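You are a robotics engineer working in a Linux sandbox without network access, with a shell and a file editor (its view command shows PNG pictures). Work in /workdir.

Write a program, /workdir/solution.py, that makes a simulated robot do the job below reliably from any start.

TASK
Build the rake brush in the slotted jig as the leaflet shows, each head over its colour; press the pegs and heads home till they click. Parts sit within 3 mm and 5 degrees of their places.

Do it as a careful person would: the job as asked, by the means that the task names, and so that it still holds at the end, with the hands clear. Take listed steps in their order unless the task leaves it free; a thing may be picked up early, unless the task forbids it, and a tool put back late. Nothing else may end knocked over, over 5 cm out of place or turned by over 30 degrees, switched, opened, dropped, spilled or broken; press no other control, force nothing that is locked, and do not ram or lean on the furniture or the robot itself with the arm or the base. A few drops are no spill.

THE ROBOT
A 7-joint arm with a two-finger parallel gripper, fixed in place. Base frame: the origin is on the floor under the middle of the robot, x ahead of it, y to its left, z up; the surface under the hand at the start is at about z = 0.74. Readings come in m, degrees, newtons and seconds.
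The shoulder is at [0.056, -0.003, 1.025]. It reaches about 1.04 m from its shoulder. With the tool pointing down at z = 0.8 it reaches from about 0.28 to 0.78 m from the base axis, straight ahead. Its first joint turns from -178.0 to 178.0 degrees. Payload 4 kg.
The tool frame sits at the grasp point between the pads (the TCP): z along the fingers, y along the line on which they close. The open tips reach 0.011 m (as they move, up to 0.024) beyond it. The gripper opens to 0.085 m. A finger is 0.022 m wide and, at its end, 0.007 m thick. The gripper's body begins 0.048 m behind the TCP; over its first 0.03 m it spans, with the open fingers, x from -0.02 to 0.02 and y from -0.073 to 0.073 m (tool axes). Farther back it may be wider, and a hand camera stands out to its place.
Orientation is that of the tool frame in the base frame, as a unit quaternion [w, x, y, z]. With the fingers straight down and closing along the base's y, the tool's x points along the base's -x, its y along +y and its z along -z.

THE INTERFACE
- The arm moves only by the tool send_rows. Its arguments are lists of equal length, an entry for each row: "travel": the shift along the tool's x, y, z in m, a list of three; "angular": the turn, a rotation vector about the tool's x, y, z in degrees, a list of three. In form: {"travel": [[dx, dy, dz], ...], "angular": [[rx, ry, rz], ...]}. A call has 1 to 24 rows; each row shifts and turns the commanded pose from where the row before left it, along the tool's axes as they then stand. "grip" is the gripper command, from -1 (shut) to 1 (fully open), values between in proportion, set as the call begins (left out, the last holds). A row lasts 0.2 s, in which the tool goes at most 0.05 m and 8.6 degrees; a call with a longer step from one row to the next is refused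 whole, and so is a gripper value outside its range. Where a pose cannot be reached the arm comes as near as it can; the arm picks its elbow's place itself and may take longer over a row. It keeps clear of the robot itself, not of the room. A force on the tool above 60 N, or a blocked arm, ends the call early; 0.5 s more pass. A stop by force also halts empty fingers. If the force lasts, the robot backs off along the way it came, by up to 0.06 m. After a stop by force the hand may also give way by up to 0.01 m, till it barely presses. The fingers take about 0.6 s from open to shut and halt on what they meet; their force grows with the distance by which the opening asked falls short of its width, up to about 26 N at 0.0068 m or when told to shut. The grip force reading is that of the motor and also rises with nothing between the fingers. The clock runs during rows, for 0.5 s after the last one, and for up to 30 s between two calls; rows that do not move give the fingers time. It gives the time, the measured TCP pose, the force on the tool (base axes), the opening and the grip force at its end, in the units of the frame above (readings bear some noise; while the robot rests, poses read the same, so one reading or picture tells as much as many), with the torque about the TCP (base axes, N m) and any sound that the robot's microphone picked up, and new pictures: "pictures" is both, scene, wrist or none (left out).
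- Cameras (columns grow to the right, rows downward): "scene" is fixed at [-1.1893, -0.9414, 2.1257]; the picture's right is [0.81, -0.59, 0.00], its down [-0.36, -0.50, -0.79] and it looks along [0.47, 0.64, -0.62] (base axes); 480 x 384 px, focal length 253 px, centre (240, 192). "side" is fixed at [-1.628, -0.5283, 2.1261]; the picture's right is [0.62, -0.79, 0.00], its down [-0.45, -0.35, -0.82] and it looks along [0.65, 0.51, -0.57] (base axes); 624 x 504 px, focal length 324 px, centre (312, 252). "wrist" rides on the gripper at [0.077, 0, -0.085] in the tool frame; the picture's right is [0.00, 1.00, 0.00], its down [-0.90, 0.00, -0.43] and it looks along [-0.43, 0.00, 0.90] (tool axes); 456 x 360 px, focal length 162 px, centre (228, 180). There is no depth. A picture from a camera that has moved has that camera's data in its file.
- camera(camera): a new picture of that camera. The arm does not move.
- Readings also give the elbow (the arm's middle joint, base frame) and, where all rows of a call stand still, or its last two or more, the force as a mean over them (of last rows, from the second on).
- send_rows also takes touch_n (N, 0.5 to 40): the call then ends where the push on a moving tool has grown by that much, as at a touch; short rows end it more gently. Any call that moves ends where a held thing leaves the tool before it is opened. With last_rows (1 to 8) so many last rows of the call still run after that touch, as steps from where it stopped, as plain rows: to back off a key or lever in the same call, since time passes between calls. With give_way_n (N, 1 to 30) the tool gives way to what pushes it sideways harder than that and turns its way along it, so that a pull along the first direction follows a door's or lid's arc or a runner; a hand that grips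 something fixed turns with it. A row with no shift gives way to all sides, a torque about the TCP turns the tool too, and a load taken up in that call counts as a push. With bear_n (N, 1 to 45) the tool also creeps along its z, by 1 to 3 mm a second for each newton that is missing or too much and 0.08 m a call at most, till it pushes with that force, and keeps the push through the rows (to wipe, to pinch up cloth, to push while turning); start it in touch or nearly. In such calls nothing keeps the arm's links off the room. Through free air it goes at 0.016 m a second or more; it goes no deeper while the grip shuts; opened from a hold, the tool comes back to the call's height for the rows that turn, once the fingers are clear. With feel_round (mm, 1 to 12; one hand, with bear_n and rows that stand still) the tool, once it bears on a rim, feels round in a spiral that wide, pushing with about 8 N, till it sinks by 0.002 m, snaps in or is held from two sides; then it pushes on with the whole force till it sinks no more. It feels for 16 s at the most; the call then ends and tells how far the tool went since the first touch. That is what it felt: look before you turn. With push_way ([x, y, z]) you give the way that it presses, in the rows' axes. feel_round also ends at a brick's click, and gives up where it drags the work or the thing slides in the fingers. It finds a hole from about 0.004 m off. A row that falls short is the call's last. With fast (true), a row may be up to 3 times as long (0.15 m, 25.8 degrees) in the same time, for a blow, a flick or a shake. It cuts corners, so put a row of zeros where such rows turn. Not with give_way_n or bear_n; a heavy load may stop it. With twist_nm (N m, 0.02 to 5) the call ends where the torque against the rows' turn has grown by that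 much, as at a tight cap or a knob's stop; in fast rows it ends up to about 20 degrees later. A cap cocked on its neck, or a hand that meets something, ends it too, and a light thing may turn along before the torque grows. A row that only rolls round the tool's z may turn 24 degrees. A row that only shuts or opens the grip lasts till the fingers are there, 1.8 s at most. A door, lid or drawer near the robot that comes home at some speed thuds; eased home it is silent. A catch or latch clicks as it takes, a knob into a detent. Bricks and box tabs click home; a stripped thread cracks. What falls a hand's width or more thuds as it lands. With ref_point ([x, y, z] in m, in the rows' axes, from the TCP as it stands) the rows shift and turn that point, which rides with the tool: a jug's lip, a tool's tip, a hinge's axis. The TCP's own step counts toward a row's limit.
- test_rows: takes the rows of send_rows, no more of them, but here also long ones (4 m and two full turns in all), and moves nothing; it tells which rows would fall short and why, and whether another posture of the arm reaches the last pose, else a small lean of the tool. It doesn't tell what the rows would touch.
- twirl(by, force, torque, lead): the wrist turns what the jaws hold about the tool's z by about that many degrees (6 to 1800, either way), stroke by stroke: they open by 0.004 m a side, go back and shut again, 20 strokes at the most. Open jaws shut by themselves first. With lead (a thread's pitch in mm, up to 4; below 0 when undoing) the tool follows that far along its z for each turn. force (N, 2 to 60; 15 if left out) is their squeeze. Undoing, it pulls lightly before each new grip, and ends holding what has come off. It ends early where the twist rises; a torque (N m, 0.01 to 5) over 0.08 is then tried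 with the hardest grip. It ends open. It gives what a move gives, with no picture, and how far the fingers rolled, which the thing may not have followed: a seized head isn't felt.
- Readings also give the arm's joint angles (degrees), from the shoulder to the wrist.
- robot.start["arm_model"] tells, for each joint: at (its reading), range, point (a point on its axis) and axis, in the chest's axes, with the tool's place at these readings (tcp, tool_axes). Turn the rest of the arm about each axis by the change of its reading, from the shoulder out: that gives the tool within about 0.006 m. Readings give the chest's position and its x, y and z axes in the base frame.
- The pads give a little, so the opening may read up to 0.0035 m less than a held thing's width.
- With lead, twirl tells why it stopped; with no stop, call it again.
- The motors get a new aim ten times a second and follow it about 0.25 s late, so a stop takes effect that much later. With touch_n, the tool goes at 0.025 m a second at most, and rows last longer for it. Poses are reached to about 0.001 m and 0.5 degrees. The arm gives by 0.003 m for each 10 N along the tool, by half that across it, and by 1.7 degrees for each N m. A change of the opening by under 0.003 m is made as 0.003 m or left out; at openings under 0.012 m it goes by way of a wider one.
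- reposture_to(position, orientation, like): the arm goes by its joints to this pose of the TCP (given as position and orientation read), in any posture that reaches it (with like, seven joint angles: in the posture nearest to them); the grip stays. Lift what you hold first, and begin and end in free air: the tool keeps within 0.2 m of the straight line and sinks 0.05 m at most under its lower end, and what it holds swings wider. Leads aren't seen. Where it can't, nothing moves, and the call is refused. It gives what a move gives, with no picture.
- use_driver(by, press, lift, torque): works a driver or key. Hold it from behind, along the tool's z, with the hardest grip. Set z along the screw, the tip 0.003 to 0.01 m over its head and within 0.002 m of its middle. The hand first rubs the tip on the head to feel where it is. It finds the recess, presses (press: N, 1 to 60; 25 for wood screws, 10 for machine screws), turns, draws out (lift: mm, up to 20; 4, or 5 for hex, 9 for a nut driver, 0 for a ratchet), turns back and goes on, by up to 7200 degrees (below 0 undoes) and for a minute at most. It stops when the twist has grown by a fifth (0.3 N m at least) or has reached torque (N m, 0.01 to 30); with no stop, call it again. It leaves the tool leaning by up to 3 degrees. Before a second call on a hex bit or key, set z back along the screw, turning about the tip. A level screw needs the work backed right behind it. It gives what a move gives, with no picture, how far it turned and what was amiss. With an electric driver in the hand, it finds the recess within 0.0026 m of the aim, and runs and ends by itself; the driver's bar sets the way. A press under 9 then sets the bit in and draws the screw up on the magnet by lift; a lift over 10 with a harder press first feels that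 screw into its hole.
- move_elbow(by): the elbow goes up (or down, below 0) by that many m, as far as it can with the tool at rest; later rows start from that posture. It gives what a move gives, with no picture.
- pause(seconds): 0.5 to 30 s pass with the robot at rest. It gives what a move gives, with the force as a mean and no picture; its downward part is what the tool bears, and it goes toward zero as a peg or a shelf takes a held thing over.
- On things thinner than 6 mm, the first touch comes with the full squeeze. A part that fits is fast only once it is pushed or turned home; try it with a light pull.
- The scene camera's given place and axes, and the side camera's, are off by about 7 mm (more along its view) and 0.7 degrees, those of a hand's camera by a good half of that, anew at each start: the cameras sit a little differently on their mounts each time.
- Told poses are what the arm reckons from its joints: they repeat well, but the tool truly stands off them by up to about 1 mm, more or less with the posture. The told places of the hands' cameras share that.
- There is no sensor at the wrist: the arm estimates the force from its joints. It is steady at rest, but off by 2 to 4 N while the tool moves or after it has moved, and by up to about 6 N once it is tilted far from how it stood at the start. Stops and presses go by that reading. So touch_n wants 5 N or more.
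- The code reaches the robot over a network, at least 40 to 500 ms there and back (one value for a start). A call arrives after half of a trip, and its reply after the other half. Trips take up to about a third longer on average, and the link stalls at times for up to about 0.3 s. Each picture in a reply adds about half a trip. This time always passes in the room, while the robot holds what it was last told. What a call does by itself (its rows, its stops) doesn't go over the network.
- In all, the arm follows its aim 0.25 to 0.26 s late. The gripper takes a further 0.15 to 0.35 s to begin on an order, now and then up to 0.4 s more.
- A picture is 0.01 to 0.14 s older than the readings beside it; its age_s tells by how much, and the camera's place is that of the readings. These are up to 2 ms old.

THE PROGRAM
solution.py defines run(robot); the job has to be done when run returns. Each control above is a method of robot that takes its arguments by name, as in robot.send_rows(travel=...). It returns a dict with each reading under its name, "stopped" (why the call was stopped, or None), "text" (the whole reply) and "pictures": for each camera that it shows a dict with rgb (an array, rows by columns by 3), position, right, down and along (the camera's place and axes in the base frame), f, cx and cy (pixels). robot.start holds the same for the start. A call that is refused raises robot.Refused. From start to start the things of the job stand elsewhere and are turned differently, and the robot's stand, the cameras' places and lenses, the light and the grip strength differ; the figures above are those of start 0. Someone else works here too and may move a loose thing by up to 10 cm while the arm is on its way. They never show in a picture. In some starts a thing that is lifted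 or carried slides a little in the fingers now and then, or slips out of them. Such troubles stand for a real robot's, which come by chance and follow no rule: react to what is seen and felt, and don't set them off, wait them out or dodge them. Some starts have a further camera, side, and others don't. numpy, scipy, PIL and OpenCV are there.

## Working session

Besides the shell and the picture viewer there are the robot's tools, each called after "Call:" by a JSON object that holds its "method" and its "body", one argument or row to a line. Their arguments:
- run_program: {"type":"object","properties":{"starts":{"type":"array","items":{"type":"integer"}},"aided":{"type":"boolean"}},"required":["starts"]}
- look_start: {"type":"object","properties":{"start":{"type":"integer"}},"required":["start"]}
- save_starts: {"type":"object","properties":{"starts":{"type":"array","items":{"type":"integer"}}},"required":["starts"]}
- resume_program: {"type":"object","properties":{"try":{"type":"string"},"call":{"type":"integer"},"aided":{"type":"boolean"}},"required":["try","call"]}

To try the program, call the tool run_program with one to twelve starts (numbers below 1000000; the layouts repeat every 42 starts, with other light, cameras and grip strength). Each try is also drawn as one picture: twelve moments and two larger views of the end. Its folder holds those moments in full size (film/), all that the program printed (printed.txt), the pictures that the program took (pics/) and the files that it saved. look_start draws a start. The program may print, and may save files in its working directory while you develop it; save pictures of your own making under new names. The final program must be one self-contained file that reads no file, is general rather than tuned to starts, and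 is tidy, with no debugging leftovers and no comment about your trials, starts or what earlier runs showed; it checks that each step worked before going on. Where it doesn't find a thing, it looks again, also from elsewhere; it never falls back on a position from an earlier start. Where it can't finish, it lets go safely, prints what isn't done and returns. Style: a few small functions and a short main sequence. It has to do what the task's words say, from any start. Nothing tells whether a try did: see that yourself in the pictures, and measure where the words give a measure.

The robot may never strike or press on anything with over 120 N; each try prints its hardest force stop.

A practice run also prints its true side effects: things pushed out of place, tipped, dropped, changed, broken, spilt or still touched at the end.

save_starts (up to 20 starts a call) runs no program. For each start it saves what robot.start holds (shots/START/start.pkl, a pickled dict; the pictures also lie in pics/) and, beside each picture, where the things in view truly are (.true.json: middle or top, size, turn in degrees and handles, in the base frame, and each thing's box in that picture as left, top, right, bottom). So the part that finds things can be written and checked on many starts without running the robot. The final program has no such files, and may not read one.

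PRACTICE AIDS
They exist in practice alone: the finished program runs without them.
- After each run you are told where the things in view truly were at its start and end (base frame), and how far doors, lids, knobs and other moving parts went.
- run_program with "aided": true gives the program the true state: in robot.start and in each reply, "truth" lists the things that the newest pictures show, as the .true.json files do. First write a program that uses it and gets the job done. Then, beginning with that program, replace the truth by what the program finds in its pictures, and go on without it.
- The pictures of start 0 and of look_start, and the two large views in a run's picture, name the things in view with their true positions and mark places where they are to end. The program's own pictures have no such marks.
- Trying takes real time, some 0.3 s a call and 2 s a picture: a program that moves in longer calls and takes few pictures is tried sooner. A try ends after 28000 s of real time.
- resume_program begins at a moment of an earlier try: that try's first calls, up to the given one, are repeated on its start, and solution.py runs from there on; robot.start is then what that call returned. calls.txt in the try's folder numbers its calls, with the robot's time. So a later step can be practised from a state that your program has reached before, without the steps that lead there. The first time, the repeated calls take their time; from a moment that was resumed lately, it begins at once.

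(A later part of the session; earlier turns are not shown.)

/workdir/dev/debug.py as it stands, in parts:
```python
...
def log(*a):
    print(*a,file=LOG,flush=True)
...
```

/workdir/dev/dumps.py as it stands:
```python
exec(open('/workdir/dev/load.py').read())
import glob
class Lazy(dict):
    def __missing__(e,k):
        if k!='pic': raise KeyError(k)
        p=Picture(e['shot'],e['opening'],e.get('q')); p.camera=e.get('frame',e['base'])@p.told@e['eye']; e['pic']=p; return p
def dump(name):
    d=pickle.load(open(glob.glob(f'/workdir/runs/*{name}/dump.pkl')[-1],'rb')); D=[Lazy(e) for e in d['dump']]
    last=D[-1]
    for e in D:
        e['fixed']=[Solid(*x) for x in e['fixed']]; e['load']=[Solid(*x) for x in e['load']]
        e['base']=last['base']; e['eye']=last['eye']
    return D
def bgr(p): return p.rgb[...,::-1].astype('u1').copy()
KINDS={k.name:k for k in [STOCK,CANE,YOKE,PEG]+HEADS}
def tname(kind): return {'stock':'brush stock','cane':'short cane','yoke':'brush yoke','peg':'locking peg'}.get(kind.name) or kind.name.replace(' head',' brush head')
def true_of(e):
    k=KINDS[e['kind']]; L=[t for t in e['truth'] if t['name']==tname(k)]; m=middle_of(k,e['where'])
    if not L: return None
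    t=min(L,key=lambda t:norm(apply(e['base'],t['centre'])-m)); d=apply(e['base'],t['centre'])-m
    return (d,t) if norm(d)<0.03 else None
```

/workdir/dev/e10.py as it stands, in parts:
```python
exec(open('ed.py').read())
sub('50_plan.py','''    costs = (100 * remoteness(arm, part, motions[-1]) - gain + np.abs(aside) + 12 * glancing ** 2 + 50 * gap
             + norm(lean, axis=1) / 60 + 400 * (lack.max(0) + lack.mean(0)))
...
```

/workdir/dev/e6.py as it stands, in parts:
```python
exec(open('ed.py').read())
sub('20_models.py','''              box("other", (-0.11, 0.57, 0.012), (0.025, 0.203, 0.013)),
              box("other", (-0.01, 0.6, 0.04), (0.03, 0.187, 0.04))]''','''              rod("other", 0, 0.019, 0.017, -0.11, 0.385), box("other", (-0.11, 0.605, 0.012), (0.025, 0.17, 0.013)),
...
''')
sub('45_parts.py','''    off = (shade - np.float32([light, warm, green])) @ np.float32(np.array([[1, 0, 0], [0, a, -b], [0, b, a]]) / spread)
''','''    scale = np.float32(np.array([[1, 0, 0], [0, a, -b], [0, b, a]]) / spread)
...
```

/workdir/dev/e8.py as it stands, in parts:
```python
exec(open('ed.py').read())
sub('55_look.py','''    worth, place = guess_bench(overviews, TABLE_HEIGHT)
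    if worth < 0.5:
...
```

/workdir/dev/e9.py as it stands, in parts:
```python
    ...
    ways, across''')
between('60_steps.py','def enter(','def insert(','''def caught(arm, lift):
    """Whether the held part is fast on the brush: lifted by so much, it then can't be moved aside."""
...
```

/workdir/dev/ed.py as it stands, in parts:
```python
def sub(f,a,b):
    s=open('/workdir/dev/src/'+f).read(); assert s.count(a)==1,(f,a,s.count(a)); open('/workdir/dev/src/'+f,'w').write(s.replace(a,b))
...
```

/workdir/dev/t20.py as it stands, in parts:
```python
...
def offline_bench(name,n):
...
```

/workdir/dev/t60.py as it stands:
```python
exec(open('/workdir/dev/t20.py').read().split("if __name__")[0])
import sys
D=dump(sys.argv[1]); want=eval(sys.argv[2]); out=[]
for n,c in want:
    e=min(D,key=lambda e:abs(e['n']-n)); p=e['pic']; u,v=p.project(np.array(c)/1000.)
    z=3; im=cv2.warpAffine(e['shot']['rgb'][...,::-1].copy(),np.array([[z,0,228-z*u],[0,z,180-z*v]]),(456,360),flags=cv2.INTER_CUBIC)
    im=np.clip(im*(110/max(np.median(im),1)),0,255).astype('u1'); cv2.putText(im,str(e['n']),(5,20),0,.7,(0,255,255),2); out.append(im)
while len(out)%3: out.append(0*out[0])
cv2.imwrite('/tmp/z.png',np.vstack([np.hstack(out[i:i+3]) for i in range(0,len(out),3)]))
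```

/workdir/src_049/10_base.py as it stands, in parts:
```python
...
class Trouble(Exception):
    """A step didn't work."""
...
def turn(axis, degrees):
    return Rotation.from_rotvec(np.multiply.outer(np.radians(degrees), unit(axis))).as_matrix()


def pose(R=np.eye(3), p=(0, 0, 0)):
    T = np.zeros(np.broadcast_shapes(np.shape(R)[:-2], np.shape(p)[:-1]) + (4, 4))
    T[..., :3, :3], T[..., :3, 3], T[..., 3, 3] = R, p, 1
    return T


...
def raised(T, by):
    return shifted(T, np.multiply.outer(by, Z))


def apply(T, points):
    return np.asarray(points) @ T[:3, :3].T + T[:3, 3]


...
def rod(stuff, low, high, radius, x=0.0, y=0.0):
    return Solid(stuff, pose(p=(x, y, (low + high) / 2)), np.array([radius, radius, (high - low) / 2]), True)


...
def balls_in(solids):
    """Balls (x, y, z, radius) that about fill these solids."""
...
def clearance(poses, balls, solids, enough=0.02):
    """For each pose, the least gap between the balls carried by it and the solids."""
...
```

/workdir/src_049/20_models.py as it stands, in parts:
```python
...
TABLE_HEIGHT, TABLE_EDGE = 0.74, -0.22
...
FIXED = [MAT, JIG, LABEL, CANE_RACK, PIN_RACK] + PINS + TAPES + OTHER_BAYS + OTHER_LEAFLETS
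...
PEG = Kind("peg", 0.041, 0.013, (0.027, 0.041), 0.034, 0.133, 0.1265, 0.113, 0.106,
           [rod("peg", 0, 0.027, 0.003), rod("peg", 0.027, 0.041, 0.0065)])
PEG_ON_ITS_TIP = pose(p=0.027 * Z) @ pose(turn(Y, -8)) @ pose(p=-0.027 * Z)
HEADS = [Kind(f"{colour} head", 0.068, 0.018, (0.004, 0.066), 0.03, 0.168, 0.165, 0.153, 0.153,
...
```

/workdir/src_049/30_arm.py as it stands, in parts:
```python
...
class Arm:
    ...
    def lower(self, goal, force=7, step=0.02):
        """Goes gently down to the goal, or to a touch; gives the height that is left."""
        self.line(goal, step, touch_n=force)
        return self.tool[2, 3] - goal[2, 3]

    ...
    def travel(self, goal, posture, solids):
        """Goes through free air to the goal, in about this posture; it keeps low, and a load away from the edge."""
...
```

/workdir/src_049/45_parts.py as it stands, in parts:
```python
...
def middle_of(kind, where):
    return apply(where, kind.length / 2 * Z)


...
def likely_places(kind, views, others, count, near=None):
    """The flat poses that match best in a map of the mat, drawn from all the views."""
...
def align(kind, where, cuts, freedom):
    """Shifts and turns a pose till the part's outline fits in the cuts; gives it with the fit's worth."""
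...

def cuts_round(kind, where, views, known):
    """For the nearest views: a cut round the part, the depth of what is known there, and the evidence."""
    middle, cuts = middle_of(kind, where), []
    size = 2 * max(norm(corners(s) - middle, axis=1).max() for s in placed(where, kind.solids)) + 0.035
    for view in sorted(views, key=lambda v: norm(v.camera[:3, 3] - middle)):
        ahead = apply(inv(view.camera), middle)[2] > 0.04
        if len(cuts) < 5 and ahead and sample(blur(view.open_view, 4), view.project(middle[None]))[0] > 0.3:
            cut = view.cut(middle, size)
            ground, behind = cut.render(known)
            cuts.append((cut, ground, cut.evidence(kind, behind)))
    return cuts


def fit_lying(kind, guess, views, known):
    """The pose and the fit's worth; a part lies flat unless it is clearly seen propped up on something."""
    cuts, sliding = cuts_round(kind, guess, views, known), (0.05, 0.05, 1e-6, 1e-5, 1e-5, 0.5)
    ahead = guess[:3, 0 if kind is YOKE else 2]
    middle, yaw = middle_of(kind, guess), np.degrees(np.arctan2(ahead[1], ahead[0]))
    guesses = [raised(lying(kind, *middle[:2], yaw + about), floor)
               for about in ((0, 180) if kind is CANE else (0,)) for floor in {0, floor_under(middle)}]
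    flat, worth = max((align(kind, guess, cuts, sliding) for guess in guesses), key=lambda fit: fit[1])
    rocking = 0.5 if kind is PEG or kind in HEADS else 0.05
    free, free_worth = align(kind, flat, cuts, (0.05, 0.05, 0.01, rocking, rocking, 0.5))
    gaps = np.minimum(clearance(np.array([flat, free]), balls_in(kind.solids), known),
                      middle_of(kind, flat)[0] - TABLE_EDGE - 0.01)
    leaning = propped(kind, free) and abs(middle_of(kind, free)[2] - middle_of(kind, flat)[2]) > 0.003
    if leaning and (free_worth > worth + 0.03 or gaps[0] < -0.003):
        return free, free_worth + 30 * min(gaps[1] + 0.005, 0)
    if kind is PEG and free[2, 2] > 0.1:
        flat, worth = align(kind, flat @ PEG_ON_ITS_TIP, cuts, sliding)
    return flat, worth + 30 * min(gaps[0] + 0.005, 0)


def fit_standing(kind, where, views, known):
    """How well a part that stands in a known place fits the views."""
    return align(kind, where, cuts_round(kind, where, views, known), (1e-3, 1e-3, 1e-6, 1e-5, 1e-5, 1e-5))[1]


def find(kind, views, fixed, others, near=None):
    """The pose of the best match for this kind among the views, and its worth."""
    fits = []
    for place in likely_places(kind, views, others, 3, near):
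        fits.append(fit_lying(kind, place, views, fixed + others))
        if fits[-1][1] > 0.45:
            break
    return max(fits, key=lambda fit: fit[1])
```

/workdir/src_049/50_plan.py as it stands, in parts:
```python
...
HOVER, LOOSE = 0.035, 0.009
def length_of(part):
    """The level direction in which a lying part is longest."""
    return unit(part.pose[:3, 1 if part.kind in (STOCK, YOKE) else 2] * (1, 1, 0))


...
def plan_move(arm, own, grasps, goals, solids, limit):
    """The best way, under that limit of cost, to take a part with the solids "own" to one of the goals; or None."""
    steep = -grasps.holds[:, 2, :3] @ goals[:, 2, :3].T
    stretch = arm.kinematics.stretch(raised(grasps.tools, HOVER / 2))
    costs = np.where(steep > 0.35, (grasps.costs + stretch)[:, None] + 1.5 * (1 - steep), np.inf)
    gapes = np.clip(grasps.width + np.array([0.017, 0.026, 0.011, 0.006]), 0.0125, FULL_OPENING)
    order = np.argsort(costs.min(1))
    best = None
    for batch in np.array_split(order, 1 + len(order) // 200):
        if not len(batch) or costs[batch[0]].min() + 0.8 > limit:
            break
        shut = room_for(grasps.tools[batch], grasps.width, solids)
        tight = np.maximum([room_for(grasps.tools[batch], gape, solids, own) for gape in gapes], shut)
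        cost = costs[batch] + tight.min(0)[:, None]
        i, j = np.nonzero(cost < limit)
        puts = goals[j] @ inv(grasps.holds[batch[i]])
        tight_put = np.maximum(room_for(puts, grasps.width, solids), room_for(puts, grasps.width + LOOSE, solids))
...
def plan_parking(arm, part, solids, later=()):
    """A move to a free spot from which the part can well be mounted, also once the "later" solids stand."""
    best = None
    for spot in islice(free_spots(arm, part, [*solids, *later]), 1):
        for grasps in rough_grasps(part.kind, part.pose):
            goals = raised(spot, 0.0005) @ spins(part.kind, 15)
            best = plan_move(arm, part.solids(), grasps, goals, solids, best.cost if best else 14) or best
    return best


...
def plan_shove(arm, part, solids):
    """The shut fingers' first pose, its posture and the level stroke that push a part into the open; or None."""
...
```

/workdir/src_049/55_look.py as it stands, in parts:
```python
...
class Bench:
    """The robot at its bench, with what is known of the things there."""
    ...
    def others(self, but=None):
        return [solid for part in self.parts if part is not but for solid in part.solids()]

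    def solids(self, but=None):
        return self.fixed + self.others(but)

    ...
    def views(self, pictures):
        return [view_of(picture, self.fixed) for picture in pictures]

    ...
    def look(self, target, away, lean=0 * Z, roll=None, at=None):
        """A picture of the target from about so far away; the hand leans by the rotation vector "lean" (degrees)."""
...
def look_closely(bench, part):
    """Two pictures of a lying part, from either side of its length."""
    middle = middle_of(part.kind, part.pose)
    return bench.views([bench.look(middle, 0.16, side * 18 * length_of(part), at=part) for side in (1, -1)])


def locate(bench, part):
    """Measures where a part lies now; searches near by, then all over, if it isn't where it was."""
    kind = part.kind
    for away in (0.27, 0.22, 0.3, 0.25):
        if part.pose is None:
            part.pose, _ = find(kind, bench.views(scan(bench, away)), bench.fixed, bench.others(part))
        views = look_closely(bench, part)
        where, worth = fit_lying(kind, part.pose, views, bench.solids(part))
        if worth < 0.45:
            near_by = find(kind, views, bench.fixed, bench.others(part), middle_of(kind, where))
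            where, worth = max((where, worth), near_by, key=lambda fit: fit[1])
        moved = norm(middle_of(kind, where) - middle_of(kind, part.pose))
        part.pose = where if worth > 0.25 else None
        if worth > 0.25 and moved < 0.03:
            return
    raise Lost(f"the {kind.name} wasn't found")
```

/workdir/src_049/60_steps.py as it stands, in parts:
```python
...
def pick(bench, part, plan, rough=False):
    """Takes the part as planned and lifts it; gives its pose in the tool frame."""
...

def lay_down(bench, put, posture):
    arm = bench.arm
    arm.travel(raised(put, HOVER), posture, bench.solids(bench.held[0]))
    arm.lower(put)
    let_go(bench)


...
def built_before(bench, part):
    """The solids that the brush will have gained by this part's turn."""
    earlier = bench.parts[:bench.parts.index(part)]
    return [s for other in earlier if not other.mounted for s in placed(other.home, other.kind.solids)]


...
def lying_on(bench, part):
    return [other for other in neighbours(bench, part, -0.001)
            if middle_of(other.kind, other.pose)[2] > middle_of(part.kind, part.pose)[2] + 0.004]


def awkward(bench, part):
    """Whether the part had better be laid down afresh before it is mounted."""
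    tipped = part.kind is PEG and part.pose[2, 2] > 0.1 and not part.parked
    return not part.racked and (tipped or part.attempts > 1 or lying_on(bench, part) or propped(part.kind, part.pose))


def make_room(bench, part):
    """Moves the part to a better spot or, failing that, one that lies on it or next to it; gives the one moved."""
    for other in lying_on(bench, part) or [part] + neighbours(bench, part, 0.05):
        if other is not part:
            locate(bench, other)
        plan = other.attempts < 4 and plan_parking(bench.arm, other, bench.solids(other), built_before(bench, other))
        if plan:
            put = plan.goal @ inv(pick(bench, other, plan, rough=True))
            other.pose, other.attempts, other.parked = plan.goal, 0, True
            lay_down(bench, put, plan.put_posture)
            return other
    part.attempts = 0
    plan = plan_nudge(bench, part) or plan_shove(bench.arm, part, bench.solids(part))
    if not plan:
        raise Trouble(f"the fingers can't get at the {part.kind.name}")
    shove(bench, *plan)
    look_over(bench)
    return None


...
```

View /tmp/z.png

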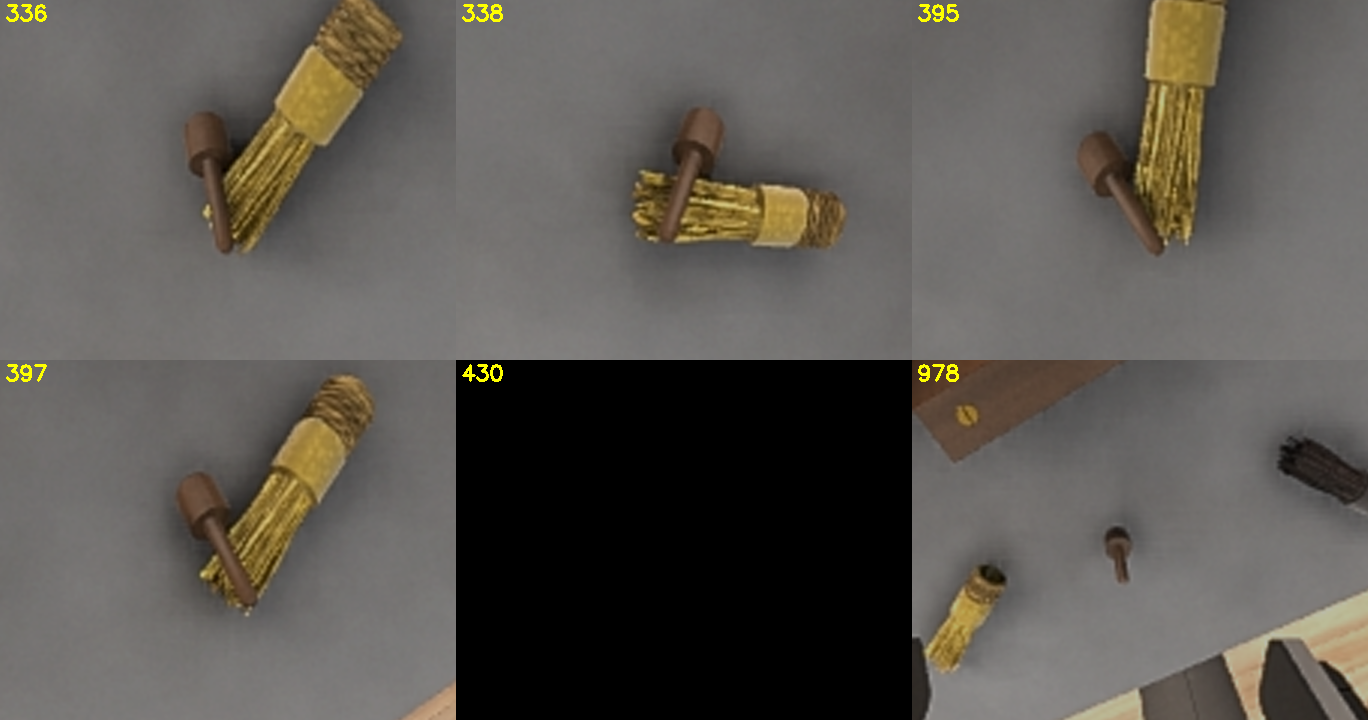

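```bash
cd /workdir/dev; cat > t62.py <<'E'
import glob,re
n=0
for f in sorted(glob.glob('../runs/0[34][0-9]_*/log.txt')):
    L=open(f).read().split('\n')
    for i,l in enumerate(L):
        if l.startswith('  plan_parking True'):
            seg=[]
            for m in L[i+1:i+80]:
                if m.startswith(('==','!!')): break
                seg.append(m)
            t=[m for m in seg if "'touch_n': 7" in m]
            if len(t)>=2:
                n+=1
                if 'TOUCH' in t[1]:
                    k=seg.index(t[1]); prev=[m for m in seg[:k] if 'repo' in m][-1]
                    z=lambda s:eval(re.search(r'\[[^\]]*\]',s).group())[2]
                    left=z(t[1])-(z(prev)-35)
                    if left>3: print(f[8:22],round(left,1),L[i-1][:30],seg[0][:60], re.search(r' w[\d.]+',t[1]).group())
print(n)
E
timeout 100 python t62.py; cat t55.py; cat t20.py | head -40; sed -n 1,75p src/10_base.py
```

```text
038_start68/lo 5.9 == make room for peg   pick cost 4.6 w6/12 [106.0, 171.0, 27.0] z [ 0.06  0.11 -0  w0.0
039_start127/l 20.9 == make room for heather head   pick cost 1.1 w18/29 [-99.0, 15.0, 26.0] z [-0.  0. -1.] g  w18.5
048_start135/l 27.1 == make room for hemp head   pick cost 0.6 w18/35 [-188.0, -171.0, 27.0] z [-0.12  0.04  w17.6
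048_start135/l 28.1 == make room for rush head   pick cost 0.8 w18/35 [-91.0, -231.0, 27.0] z [-0.06  0.12   w17.6
049_start36/lo 14.5 == make room for peg   pick cost 4.1 w6/16 [110.0, 272.0, 27.0] z [ 0.08  0.1  -0  w5.2
202
exec(open('/workdir/dev/t20.py').read().split("if __name__")[0])
import sys,time
for name in sys.argv[2:]:
  D=dump(name)[:16]
  for gain in eval(sys.argv[1]):
    b=offline_bench(name,D[-1]['n']); b.fixed=FIXED+b.fixed[-2:]
    pics=[]
    for e in D[2:15]:
        p=Picture({**e['shot'],'rgb':np.clip(e['shot']['rgb']*float(gain),0,255)},e['opening'],e['q']); p.camera=e['pic'].camera; pics.append(p)
    was=[p.pose for p in b.parts]
    for p,h in zip(b.parts[1:6],CANE_HOLES): p.rack=h; p.racked=False
    for p in b.parts: p.pose=p.rack; p.mounted=False
    out=[]; _f=find
    def find(kind,*a):
        r=_f(kind,*a); out.append('%s %.2f %s'%(kind.name[:4],r[1],(middle_of(kind,r[0])[:2]*1000).round().astype(int).tolist())); return r
    t=time.time(); find_parts(b,pics); find=_f
    print(name,gain,'racked',sum(p.racked for p in b.parts),*out,'%.0fs'%(time.time()-t))
exec(open('/workdir/dev/dumps.py').read())
np.set_printoptions(precision=2,suppress=True,linewidth=150)
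def offline_bench(name,n):
    D=dump(name); start=pickle.load(open(glob.glob(f'/workdir/runs/*{name}/dump.pkl')[-1],'rb'))['start']
    e=[x for x in D if x['n']<=n][-1]
    class R: pass
    r=R(); r.start=start; b=Bench(r); b.arm.rebase(inv(e['base'])); b.fixed=e['fixed']; b.first_leaflet=b.leaflet=b.fixed[-2].pose@inv(LEAFLET[0].pose)
    for (nme,w,m),y in zip(e['parts'],[0,*ROW,0,-PEG_PLACE,PEG_PLACE,*ROW]):
        b.parts.append(Part(KINDS[nme],y)); b.parts[-1].pose=w; b.parts[-1].mounted=m
    b.arm.travel=lambda g,q,s:print('go',g[:3,3]*1000,g[:3,2],np.degrees(q)); b.picture=lambda:None
    return b
if __name__=='__main__':
    b=offline_bench('020_start9',370); y=b.parts[6]; m=middle_of(YOKE,y.pose); print(m,y.pose[:3,1])
    for side in (1,-1):
        try: b.look(m,0.16,side*18*y.pose[:3,1],at=y)
        except Trouble as t: print(t)
"""Builds the rake brush in its jig: stock, five canes, yoke, two pegs, five heads.

Lengths are in metres. Once the bench is found, everything is reckoned in the bench frame: origin on
the mat under the jig's slot, x away from the robot, y to its left, z up. A part's own frame has its
origin in the middle of its lower end and its z pointing up, as it stands in the finished brush.
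"""
from collections import namedtuple
from itertools import islice

import cv2
import numpy as np
from numpy.linalg import inv, norm
from scipy.optimize import linear_sum_assignment
from scipy.spatial.transform import Rotation

X, Y, Z = np.eye(3)
DOWN = np.diag([-1.0, 1.0, -1.0])
RANDOM = np.random.default_rng(1)


class Trouble(Exception):
    """A step didn't work."""


class Lost(Trouble):
    """A part is nowhere to be seen."""


# ---------------------------------------------------------------- poses and solids

def unit(v):
    return v / (norm(v, axis=-1, keepdims=True) + 1e-12)


def turn(axis, degrees):
    return Rotation.from_rotvec(np.multiply.outer(np.radians(degrees), unit(axis))).as_matrix()


def pose(R=np.eye(3), p=(0, 0, 0)):
    T = np.zeros(np.broadcast_shapes(np.shape(R)[:-2], np.shape(p)[:-1]) + (4, 4))
    T[..., :3, :3], T[..., :3, 3], T[..., 3, 3] = R, p, 1
    return T


def nudged(x):
    """The pose of a shift x[:3] and a rotation vector x[3:6]."""
    return pose(Rotation.from_rotvec(x[3:6]).as_matrix(), x[:3])


def shifted(T, by):
    return pose(T[..., :3, :3], T[..., :3, 3] + by)


def raised(T, by):
    return shifted(T, np.multiply.outer(by, Z))


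def apply(T, points):
    return np.asarray(points) @ T[:3, :3].T + T[:3, 3]


def angle_between(a, b):
    return np.degrees(np.arccos(np.clip(np.sum(unit(a) * unit(b), -1), -1, 1)))


def grid(*axes):
    return np.stack(np.meshgrid(*axes, indexing="ij"), -1)


def choices(*axes):
    """Every combination of these values, as one flat array for each."""
    return grid(*axes).reshape(-1, len(axes)).T


Solid = namedtuple("Solid", "stuff pose half round")
```

```bash
cd /workdir/dev; python - <<'E'
from ed import sub
sub('45_parts.py','''def fit_standing(kind''','''def fit_upended(flat, views, known):
    """The pose and the fit's worth for a peg that stands on its head or leans steeply, from a flat guess."""
    head, level = pose(p=apply(flat, 0.034 * Z)), np.cross(Z, flat[:3, 2])
    guesses = [head @ pose(turn(level, slope)) @ inv(head) @ flat for slope in (45, 90)]
    cuts = cuts_round(PEG, guesses[0], views, known)
    where, worth = max((align(PEG, guess, cuts, (0.05, 0.05, 0.002, 0.5, 0.5, 0.5)) for guess in guesses),
                       key=lambda fit: fit[1])
    return where, worth + 30 * min(clearance(where[None], balls_in(PEG.solids), known)[0] + 0.005, 0)


def fit_standing(kind''')
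sub('45_parts.py','''    for place in likely_places(kind, views, others, 3, near):
        fits.append(fit_lying(kind, place, views, fixed + others))
        if fits[-1][1] > 0.45:
            break
''','''    for place in likely_places(kind, views, others, 6 if kind is PEG else 3, near):
        where, worth = fit_lying(kind, place, views, fixed + others)
        if kind is PEG and worth < 0.45:
            where, worth = max((where, worth), fit_upended(place, views, fixed + others), key=lambda fit: fit[1])
        fits.append((where, worth))
        if worth > 0.45:
            break
''')
sub('60_steps.py','''def lay_down(bench, put, posture):
    arm = bench.arm
    arm.travel(raised(put, HOVER), posture, bench.solids(bench.held[0]))
    arm.lower(put)
''','''def lay_down(bench, put, posture, leeway=np.inf):
    arm = bench.arm
    arm.travel(raised(put, HOVER), posture, bench.solids(bench.held[0]))
    if arm.lower(put) > leeway:
        raise Trouble("something lies on the spot chosen")
''')
sub('60_steps.py','''            other.pose, other.attempts, other.parked = plan.goal, 0, True
            lay_down(bench, put, plan.put_posture)
''','''            lay_down(bench, put, plan.put_posture, leeway=0.008)
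            other.pose, other.attempts, other.parked = plan.goal, 0, True
''')
E
./build.sh debug.py; cat > t63.py <<'E'
exec(open('/workdir/dev/t20.py').read().split("if __name__")[0])
import time
name='049_start36'; D=dump(name); print([e['n'] for e in D if e['n']>330][:70])
_f=fit_lying; _u=fit_upended
def show(tag,r): print('     ',tag,round(r[1],2),(middle_of(PEG,r[0])*1000).round(),r[0][:3,2].round(2)); return r
def fit_lying(*a): return show('ly',_f(*a))
def fit_upended(*a): return show('up',_u(*a))
import sys
for ns,near in eval(sys.argv[1]):
    b=offline_bench(name,max(ns[-1],370)); p=b.parts[8]
    es=[e for e in D if ns[0]<=e['n']<=ns[-1]]
    t=time.time(); r=find(PEG,b.views([e['pic'] for e in es]),b.fixed,b.others(p),None if near is None else np.array(near)/1000.); print(ns,len(es),'%.1fs'%(time.time()-t)); show('=>',r)
E
timeout 250 python t63.py "[((336,338),(-121,152,7)),((395,397),(-121,152,7)),((350,365),None),((411,418),(-120,50,7))]"
```

```text
1639 ../solution.py
[336, 338, 350, 352, 354, 356, 358, 360, 363, 365, 369, 374, 376, 378, 380, 382, 384, 386, 390, 393, 395, 397, 413, 417, 420, 422, 424, 426, 428, 430, 434, 437, 439, 441, 450, 452, 454, 456, 458, 460, 463, 465, 469, 473, 475, 477, 479, 481, 483, 485, 489, 492, 494, 496, 505, 507, 509, 511, 513, 515, 518, 520, 524, 528, 530, 532, 534, 536, 538, 540]
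      ly 0.22 [-122.  157.   11.] [ 0.92 -0.3  -0.25]
      up 0.39 [-120.  154.   17.] [ 0.75 -0.07 -0.66]
      ly -0.26 [-216.  259.   12.] [0.32 0.43 0.84]
      up 0.1 [-231.  266.   20.] [ 0.63  0.25 -0.73]
      ly 0.08 [-220.   43.    6.] [-0.06 -0.99  0.14]
      up 0.12 [-214.   52.   14.] [ 0.06 -0.93  0.37]
      ly 0.0 [-219.  251.    6.] [-0.14 -0.99 -0.  ]
      up 0.17 [-214.  249.   16.] [-0.51 -0.58 -0.64]
      ly -0.11 [-220.  245.    6.] [-0.03  0.99  0.14]
      up -0.01 [-210.  251.   20.] [-0.35 -0.82 -0.45]
      ly 0.08 [-219.   47.    6.] [-0.13  0.99 -0.  ]
      up 0.18 [-211.   57.   21.] [-0.59  0.35 -0.73]
(336, 338) 2 1.6s
      => 0.39 [-120.  154.   17.] [ 0.75 -0.07 -0.66]
      ly 0.28 [-121.  159.   10.] [ 0.91 -0.41 -0.01]
      up 0.4 [-120.  157.   17.] [ 0.76 -0.16 -0.62]
      ly 0.13 [-220.  265.    6.] [-0.04  0.99  0.14]
      up 0.08 [-217.  259.   10.] [-0.31  0.94 -0.13]
      ly 0.07 [-219.  254.    6.] [-0.16 -0.99 -0.  ]
      up 0.28 [-214.  251.   17.] [-0.51 -0.4  -0.76]
      ly 0.07 [-219.  227.   10.] [-0.1  -0.98  0.16]
      up -0.26 [-214.  231.   15.] [ 0.2  -0.86  0.46]
      ly 0.09 [-220.  236.    7.] [-0.09  1.    0.  ]
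      up 0.23 [-216.  235.   13.] [-0.18  0.97 -0.16]
      ly 0.08 [-215.  211.   17.] [-0.15 -0.99 -0.  ]
      up -0.15 [-210.  211.   23.] [-0.19 -0.96 -0.19]
(395, 397) 2 1.6s
      => 0.4 [-120.  157.   17.] [ 0.76 -0.16 -0.62]
      ly 0.22 [-120.  160.   10.] [ 0.91 -0.42 -0.07]
      up 0.44 [-120.  157.   15.] [ 0.8  -0.18 -0.57]
      ly 0.22 [-23.  -9.  52.] [ 0.03 -0.99  0.14]
      up 0.25 [-25. -20.  64.] [ 0.17  0.25 -0.95]
      ly 0.36 [ 36. -18.  52.] [-0.12  0.99 -0.  ]
      up 0.35 [ 35. -12.  58.] [-0.16  0.83 -0.53]
      ly 0.22 [-24. -14.  52.] [-0.02  0.99  0.14]
      up 0.16 [-26.  -1.  64.] [ 0.14  0.15 -0.98]
      ly 0.36 [35.  6. 52.] [-0.13 -0.98  0.14]
      up 0.36 [36. -5. 64.] [-0.19  0.39 -0.9 ]
      ly 0.26 [22. -4. 53.] [ 0.1   0.99 -0.  ]
      up 0.27 [24. 11. 67.] [ 0.05  0.11 -0.99]
(350, 365) 8 5.3s
      => 0.44 [-120.  157.   15.] [ 0.8  -0.18 -0.57]
      ly 0.2 [ -8. -21.  52.] [-0.96  0.22  0.14]
      up 0.18 [-33. -14.  69.] [ 0.37 -0.15 -0.92]
      ly 0.2 [-46. -10.   7.] [-0.16 -0.99  0.  ]
      up 0.18 [-31. -15.  69.] [ 0.36 -0.1  -0.93]
      ly 0.18 [-26. -31.  52.] [0.24 0.96 0.14]
      up 0.18 [-33. -14.  69.] [ 0.39 -0.17 -0.91]
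      ly 0.2 [ -8. -21.  52.] [-0.96  0.23  0.14]
      up 0.18 [-34. -14.  69.] [ 0.4  -0.18 -0.9 ]
      ly 0.17 [-81.  -1.  97.] [ 0.9  -0.17 -0.41]
      up 0.19 [-19. -20.  65.] [ 0.05  0.13 -0.99]
      ly 0.19 [-50. -12.  12.] [-0.1   0.99 -0.07]
      up 0.17 [-38. -11.  65.] [ 0.81 -0.46 -0.36]
(411, 418) 2 1.2s
      => 0.2 [ -8. -21.  52.] [-0.96  0.23  0.14]
```

```bash
cd /workdir/dev; python t60.py 049_start36 "[(413,(-120,30,10)),(417,(-120,30,10)),(420,(-120,30,10)),(422,(-120,30,10)),(424,(-120,30,10)),(434,(-120,30,10))]"; timeout 200 python t63.py "[((420,437),None),((450,465),None)]"
```

```text
[336, 338, 350, 352, 354, 356, 358, 360, 363, 365, 369, 374, 376, 378, 380, 382, 384, 386, 390, 393, 395, 397, 413, 417, 420, 422, 424, 426, 428, 430, 434, 437, 439, 441, 450, 452, 454, 456, 458, 460, 463, 465, 469, 473, 475, 477, 479, 481, 483, 485, 489, 492, 494, 496, 505, 507, 509, 511, 513, 515, 518, 520, 524, 528, 530, 532, 534, 536, 538, 540]
      ly -1.65 [-270. -460.    6.] [1. 0. 0.]
      up 0.0 [-266. -460.   16.] [ 0.71  0.   -0.71]
      ly -1.65 [-270. -442.    6.] [1. 0. 0.]
      up 0.0 [-266. -442.   16.] [ 0.71  0.   -0.71]
      ly -1.65 [-270. -424.    6.] [1. 0. 0.]
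      up 0.0 [-266. -424.   16.] [ 0.71  0.   -0.71]
      ly -1.65 [-270. -406.    6.] [1. 0. 0.]
      up 0.0 [-266. -406.   16.] [ 0.71  0.   -0.71]
      ly -1.65 [-270. -388.    6.] [1. 0. 0.]
      up 0.0 [-266. -388.   16.] [ 0.71  0.   -0.71]
      ly -1.65 [-270. -370.    6.] [1. 0. 0.]
      up 0.0 [-266. -370.   16.] [ 0.71  0.   -0.71]
(420, 437) 8 2.8s
      => 0.0 [-266. -460.   16.] [ 0.71  0.   -0.71]
      ly -1.65 [-270. -460.    6.] [1. 0. 0.]
      up 0.0 [-266. -460.   16.] [ 0.71  0.   -0.71]
      ly -1.65 [-270. -442.    6.] [1. 0. 0.]
      up 0.0 [-266. -442.   16.] [ 0.71  0.   -0.71]
      ly -1.65 [-270. -424.    6.] [1. 0. 0.]
      up 0.0 [-266. -424.   16.] [ 0.71  0.   -0.71]
      ly -1.65 [-270. -406.    6.] [1. 0. 0.]
      up 0.0 [-266. -406.   16.] [ 0.71  0.   -0.71]
      ly -1.65 [-270. -388.    6.] [1. 0. 0.]
      up 0.0 [-266. -388.   16.] [ 0.71  0.   -0.71]
      ly -1.65 [-270. -370.    6.] [1. 0. 0.]
      up 0.0 [-266. -370.   16.] [ 0.71  0.   -0.71]
(450, 465) 8 2.6s
      => 0.0 [-266. -460.   16.] [ 0.71  0.   -0.71]
```

View /tmp/z.png

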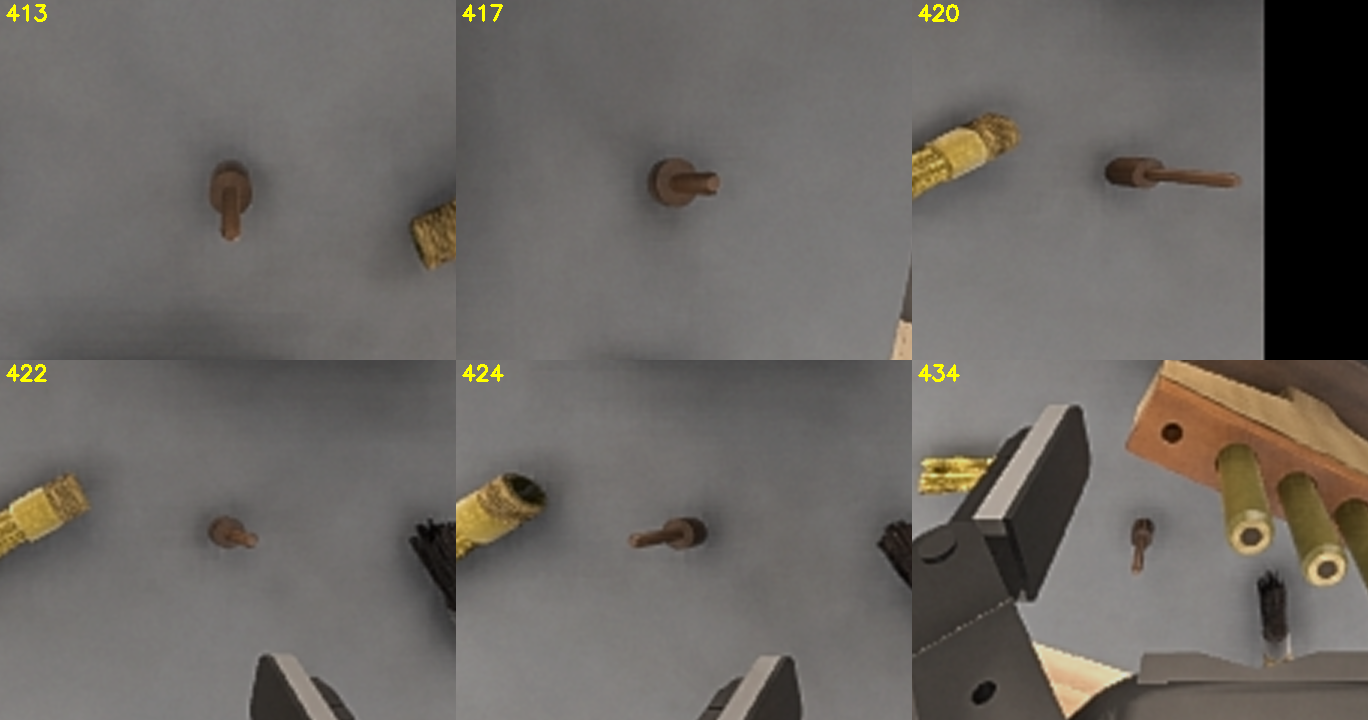

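```bash
cd /workdir/dev; python - <<'E'
from ed import sub, between
s=open('src/45_parts.py').read()
a=s.index('def fit_upended'); b=s.index('def fit_standing')
s=s[:a]+s[b:]
a=s.index('def find(')
s=s[:a]+'''def fit_upended(head, views, known):
    """The pose and the fit's worth for a peg with its head at this point and its shank up, upright or leaning."""
    guesses = pose(turn(Z, (0, 0, 90, 180, 270)) @ turn(Y, (180, 135, 135, 135, 135)), head) @ pose(p=-0.034 * Z)
    cuts = cuts_round(PEG, guesses[0], views, known)
    where, worth = best_fit(align(PEG, guess, cuts, (0.05, 0.05, 0.002, 0.5, 0.5, 0.5)) for guess in guesses)
    gap = min(clearance(where[None], balls_in(PEG.solids), known)[0], head[0] - TABLE_EDGE - 0.01)
    return where, worth + 30 * min(gap + 0.005, 0)


def find(kind, views, fixed, others, near=None):
    """The pose of the best match for this kind among the views, and its worth."""
    fits = []
    for shape in (kind, PEG_HEAD) if kind is PEG else (kind,):
        for place in likely_places(shape, views, others, 3, near):
            fits.append(fit_lying(kind, place, views, fixed + others) if shape is kind
                        else fit_upended(middle_of(shape, place), views, fixed + others))
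            if fits[-1][1] > 0.45:
                return fits[-1]
    return best_fit(fits)
'''
s=s.replace('''def cuts_round(''','''def best_fit(fits):
    return max(fits, key=lambda fit: fit[1])


def cuts_round(''')
s=s.replace('max((align(kind, guess, cuts, sliding) for guess in guesses), key=lambda fit: fit[1])','best_fit(align(kind, guess, cuts, sliding) for guess in guesses)')
open('src/45_parts.py','w').write(s)
sub('55_look.py','max((where, worth), near_by, key=lambda fit: fit[1])','best_fit([(where, worth), near_by])')
sub('20_models.py','PEG_ON_ITS_TIP =','PEG_HEAD = PEG._replace(length=0.014, solids=[rod("peg", 0, 0.014, 0.0065)])\nPEG_ON_ITS_TIP =')
E
./build.sh debug.py; sed -i 's/; p=b.parts\[8\]/; p=b.parts[8]; b.fixed=b.fixed[:len(FIXED)+2]/' t63.py; sed -i '/print(\[e/s/; print(\[e.*$//' t63.py; timeout 250 python t63.py "[((336,338),(-121,152,7)),((350,365),None),((411,418),(-120,50,7)),((420,437),None),((450,465),None)]"
```

```text
1642 ../solution.py
      ly 0.22 [-122.  157.   11.] [ 0.92 -0.3  -0.25]
      ly -0.26 [-216.  259.   12.] [0.32 0.43 0.84]
      ly 0.08 [-220.   43.    6.] [-0.06 -0.99  0.14]
      up 0.39 [-120.  154.   17.] [ 0.75 -0.07 -0.66]
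      up 0.39 [-120.  154.   17.] [ 0.75 -0.07 -0.66]
      up 0.39 [-120.  154.   17.] [ 0.75 -0.07 -0.66]
(336, 338) 2 1.3s
      => 0.39 [-120.  154.   17.] [ 0.75 -0.07 -0.66]
      ly 0.22 [-120.  160.   10.] [ 0.91 -0.42 -0.07]
      ly 0.22 [-23.  -9.  52.] [ 0.03 -0.99  0.14]
      ly 0.36 [ 36. -18.  52.] [-0.12  0.99 -0.  ]
      up 0.44 [-120.  157.   15.] [ 0.79 -0.18 -0.58]
      up 0.44 [-120.  157.   15.] [ 0.79 -0.18 -0.58]
      up 0.44 [-120.  157.   15.] [ 0.79 -0.18 -0.58]
(350, 365) 8 4.6s
      => 0.44 [-120.  157.   15.] [ 0.79 -0.18 -0.58]
      ly 0.2 [ -8. -21.  52.] [-0.96  0.22  0.14]
      ly 0.2 [-46. -10.   7.] [-0.16 -0.99  0.  ]
      ly 0.18 [-26. -31.  52.] [0.24 0.96 0.14]
      up 0.59 [-117.   31.   20.] [ 0.  0. -1.]
(411, 418) 2 1.0s
      => 0.59 [-117.   31.   20.] [ 0.  0. -1.]
      ly 0.21 [-25. -14.  53.] [0.11 0.99 0.  ]
      ly 0.23 [-24.  -9.  52.] [-0.17 -0.98  0.14]
      ly 0.18 [-13. -20.  52.] [-0.93  0.37  0.  ]
      up 0.58 [-117.   31.   20.] [-0.   -0.01 -1.  ]
(420, 437) 8 3.5s
      => 0.58 [-117.   31.   20.] [-0.   -0.01 -1.  ]
      ly 0.37 [ 35. -11.  52.] [-0.15  0.99 -0.  ]
      ly 0.22 [-24. -15.  52.] [-0.02  0.99  0.14]
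      ly 0.22 [-23. -10.  52.] [ 0.03 -0.99  0.14]
      up 0.61 [-117.   31.   21.] [ 0.   -0.01 -1.  ]
(450, 465) 8 3.7s
      => 0.61 [-117.   31.   21.] [ 0.   -0.01 -1.  ]
```

```bash
cd /workdir/dev; cat > t64.py <<'E'
exec(open('/workdir/dev/t20.py').read().split("if __name__")[0])
import time
name='049_start36'; D=dump(name)
for ns,near in (((395,397),(-121,152,7)),((411,418),(-120,50,7))):
    b=offline_bench(name,ns[-1]); p=b.parts[8]; b.fixed=b.fixed[:len(FIXED)+2]
    es=[e for e in D if ns[0]<=e['n']<=ns[-1]]
    p.pose,w=find(PEG,b.views([e['pic'] for e in es]),b.fixed,b.others(p),np.array(near)/1000.)
    print(w,p.pose[:3,2],'awkward',awkward(b,p),'lying_on',lying_on(b,p),length_of(p))
    t=time.time(); pl=plan_parking(b.arm,p,b.solids(p),built_before(b,p)); 
    print(pl and (pl.cost,pl.width,pl.gape,pl.pick[:3,3]*1000,pl.pick[:3,2],pl.pick[:3,1],(pl.goal@inv(pl.hold))[:3,2]),time.time()-t)
    print(plan_shove(b.arm,p,b.solids(p)) is not None)
    look_closely.__globals__['Bench'].views=Bench.views
    try: [b.look(middle_of(PEG,p.pose),0.16,s*18*length_of(p),at=p) for s in (1,-1)]
    except Trouble as t: print(t)
E
timeout 250 python t64.py
```

```text
0.39452076 [ 0.76 -0.17 -0.62] awkward True lying_on [] [ 0.98 -0.21 -0.  ]
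(np.float64(4.5773113861051185), 0.013, np.float64(0.024), array([-105.4 ,  161.64,   29.25]), array([ 0.02, -0.21, -0.98]), array([-0.27,  0.94, -0.21]), array([-0.  , -0.61, -0.79])) 4.486012697219849
True
go [-124.05   60.57   65.32] [ 0.07  0.3  -0.95] [-20.76  43.17   1.3   94.38 -25.29  48.41 129.66]
go [-47.99 142.18  95.82] [-0.07 -0.3  -0.95] [  6.59  49.99  -3.28  71.89  21.11  66.39 131.24]
0.5869923 [ 0.  0. -1.] awkward True lying_on [] [ 0.92  0.39 -0.  ]
None 25.678659915924072
True
go [-146.89  -55.32   77.43] [-0.12  0.28 -0.95] [-27.46  50.26   5.77  75.17 -15.6   70.43  99.02]
go [-88.78 -11.05 115.34] [ 0.12 -0.28 -0.95] [ -8.26  37.3    0.73  94.53  22.98  40.76 112.28]
```

```bash
cd /workdir/dev; python - <<'E'
from ed import sub
sub('50_plan.py','''    best = None
    for spot in islice''','''    best, drop = None, 0.006 if part.pose[2, 2] < -0.7 else 0.0005  # Upended, it is held too deep to be set right down.
    for spot in islice''')
sub('50_plan.py','raised(spot, 0.0005) @','raised(spot, drop) @')
E
./build.sh debug.py; awk 'length>120' sol.py; timeout 250 python t64.py
```

```text
1642 ../solution.py
0.39452076 [ 0.76 -0.17 -0.62] awkward True lying_on [] [ 0.98 -0.21 -0.  ]
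(np.float64(4.5773113861051185), 0.013, np.float64(0.024), array([-105.4 ,  161.64,   29.25]), array([ 0.02, -0.21, -0.98]), array([-0.27,  0.94, -0.21]), array([-0.  , -0.61, -0.79])) 4.3736891746521
True
go [-124.05   60.57   65.32] [ 0.07  0.3  -0.95] [-20.76  43.17   1.3   94.38 -25.29  48.41 129.66]
go [-47.99 142.18  95.82] [-0.07 -0.3  -0.95] [  6.59  49.99  -3.28  71.89  21.11  66.39 131.24]
0.5869923 [ 0.  0. -1.] awkward True lying_on [] [ 0.92  0.39 -0.  ]
(np.float64(2.844906035149411), 0.013, np.float64(0.03), array([-120.38,   15.47,   25.45]), array([ 0.19,  0.77, -0.61]), array([ 0.97, -0.24,  0.  ]), array([-0.  , -0.61, -0.79])) 0.9860374927520752
True
go [-146.89  -55.32   77.43] [-0.12  0.28 -0.95] [-27.46  50.26   5.77  75.17 -15.6   70.43  99.02]
go [-88.78 -11.05 115.34] [ 0.12 -0.28 -0.95] [ -8.26  37.3    0.73  94.53  22.98  40.76 112.28]
```

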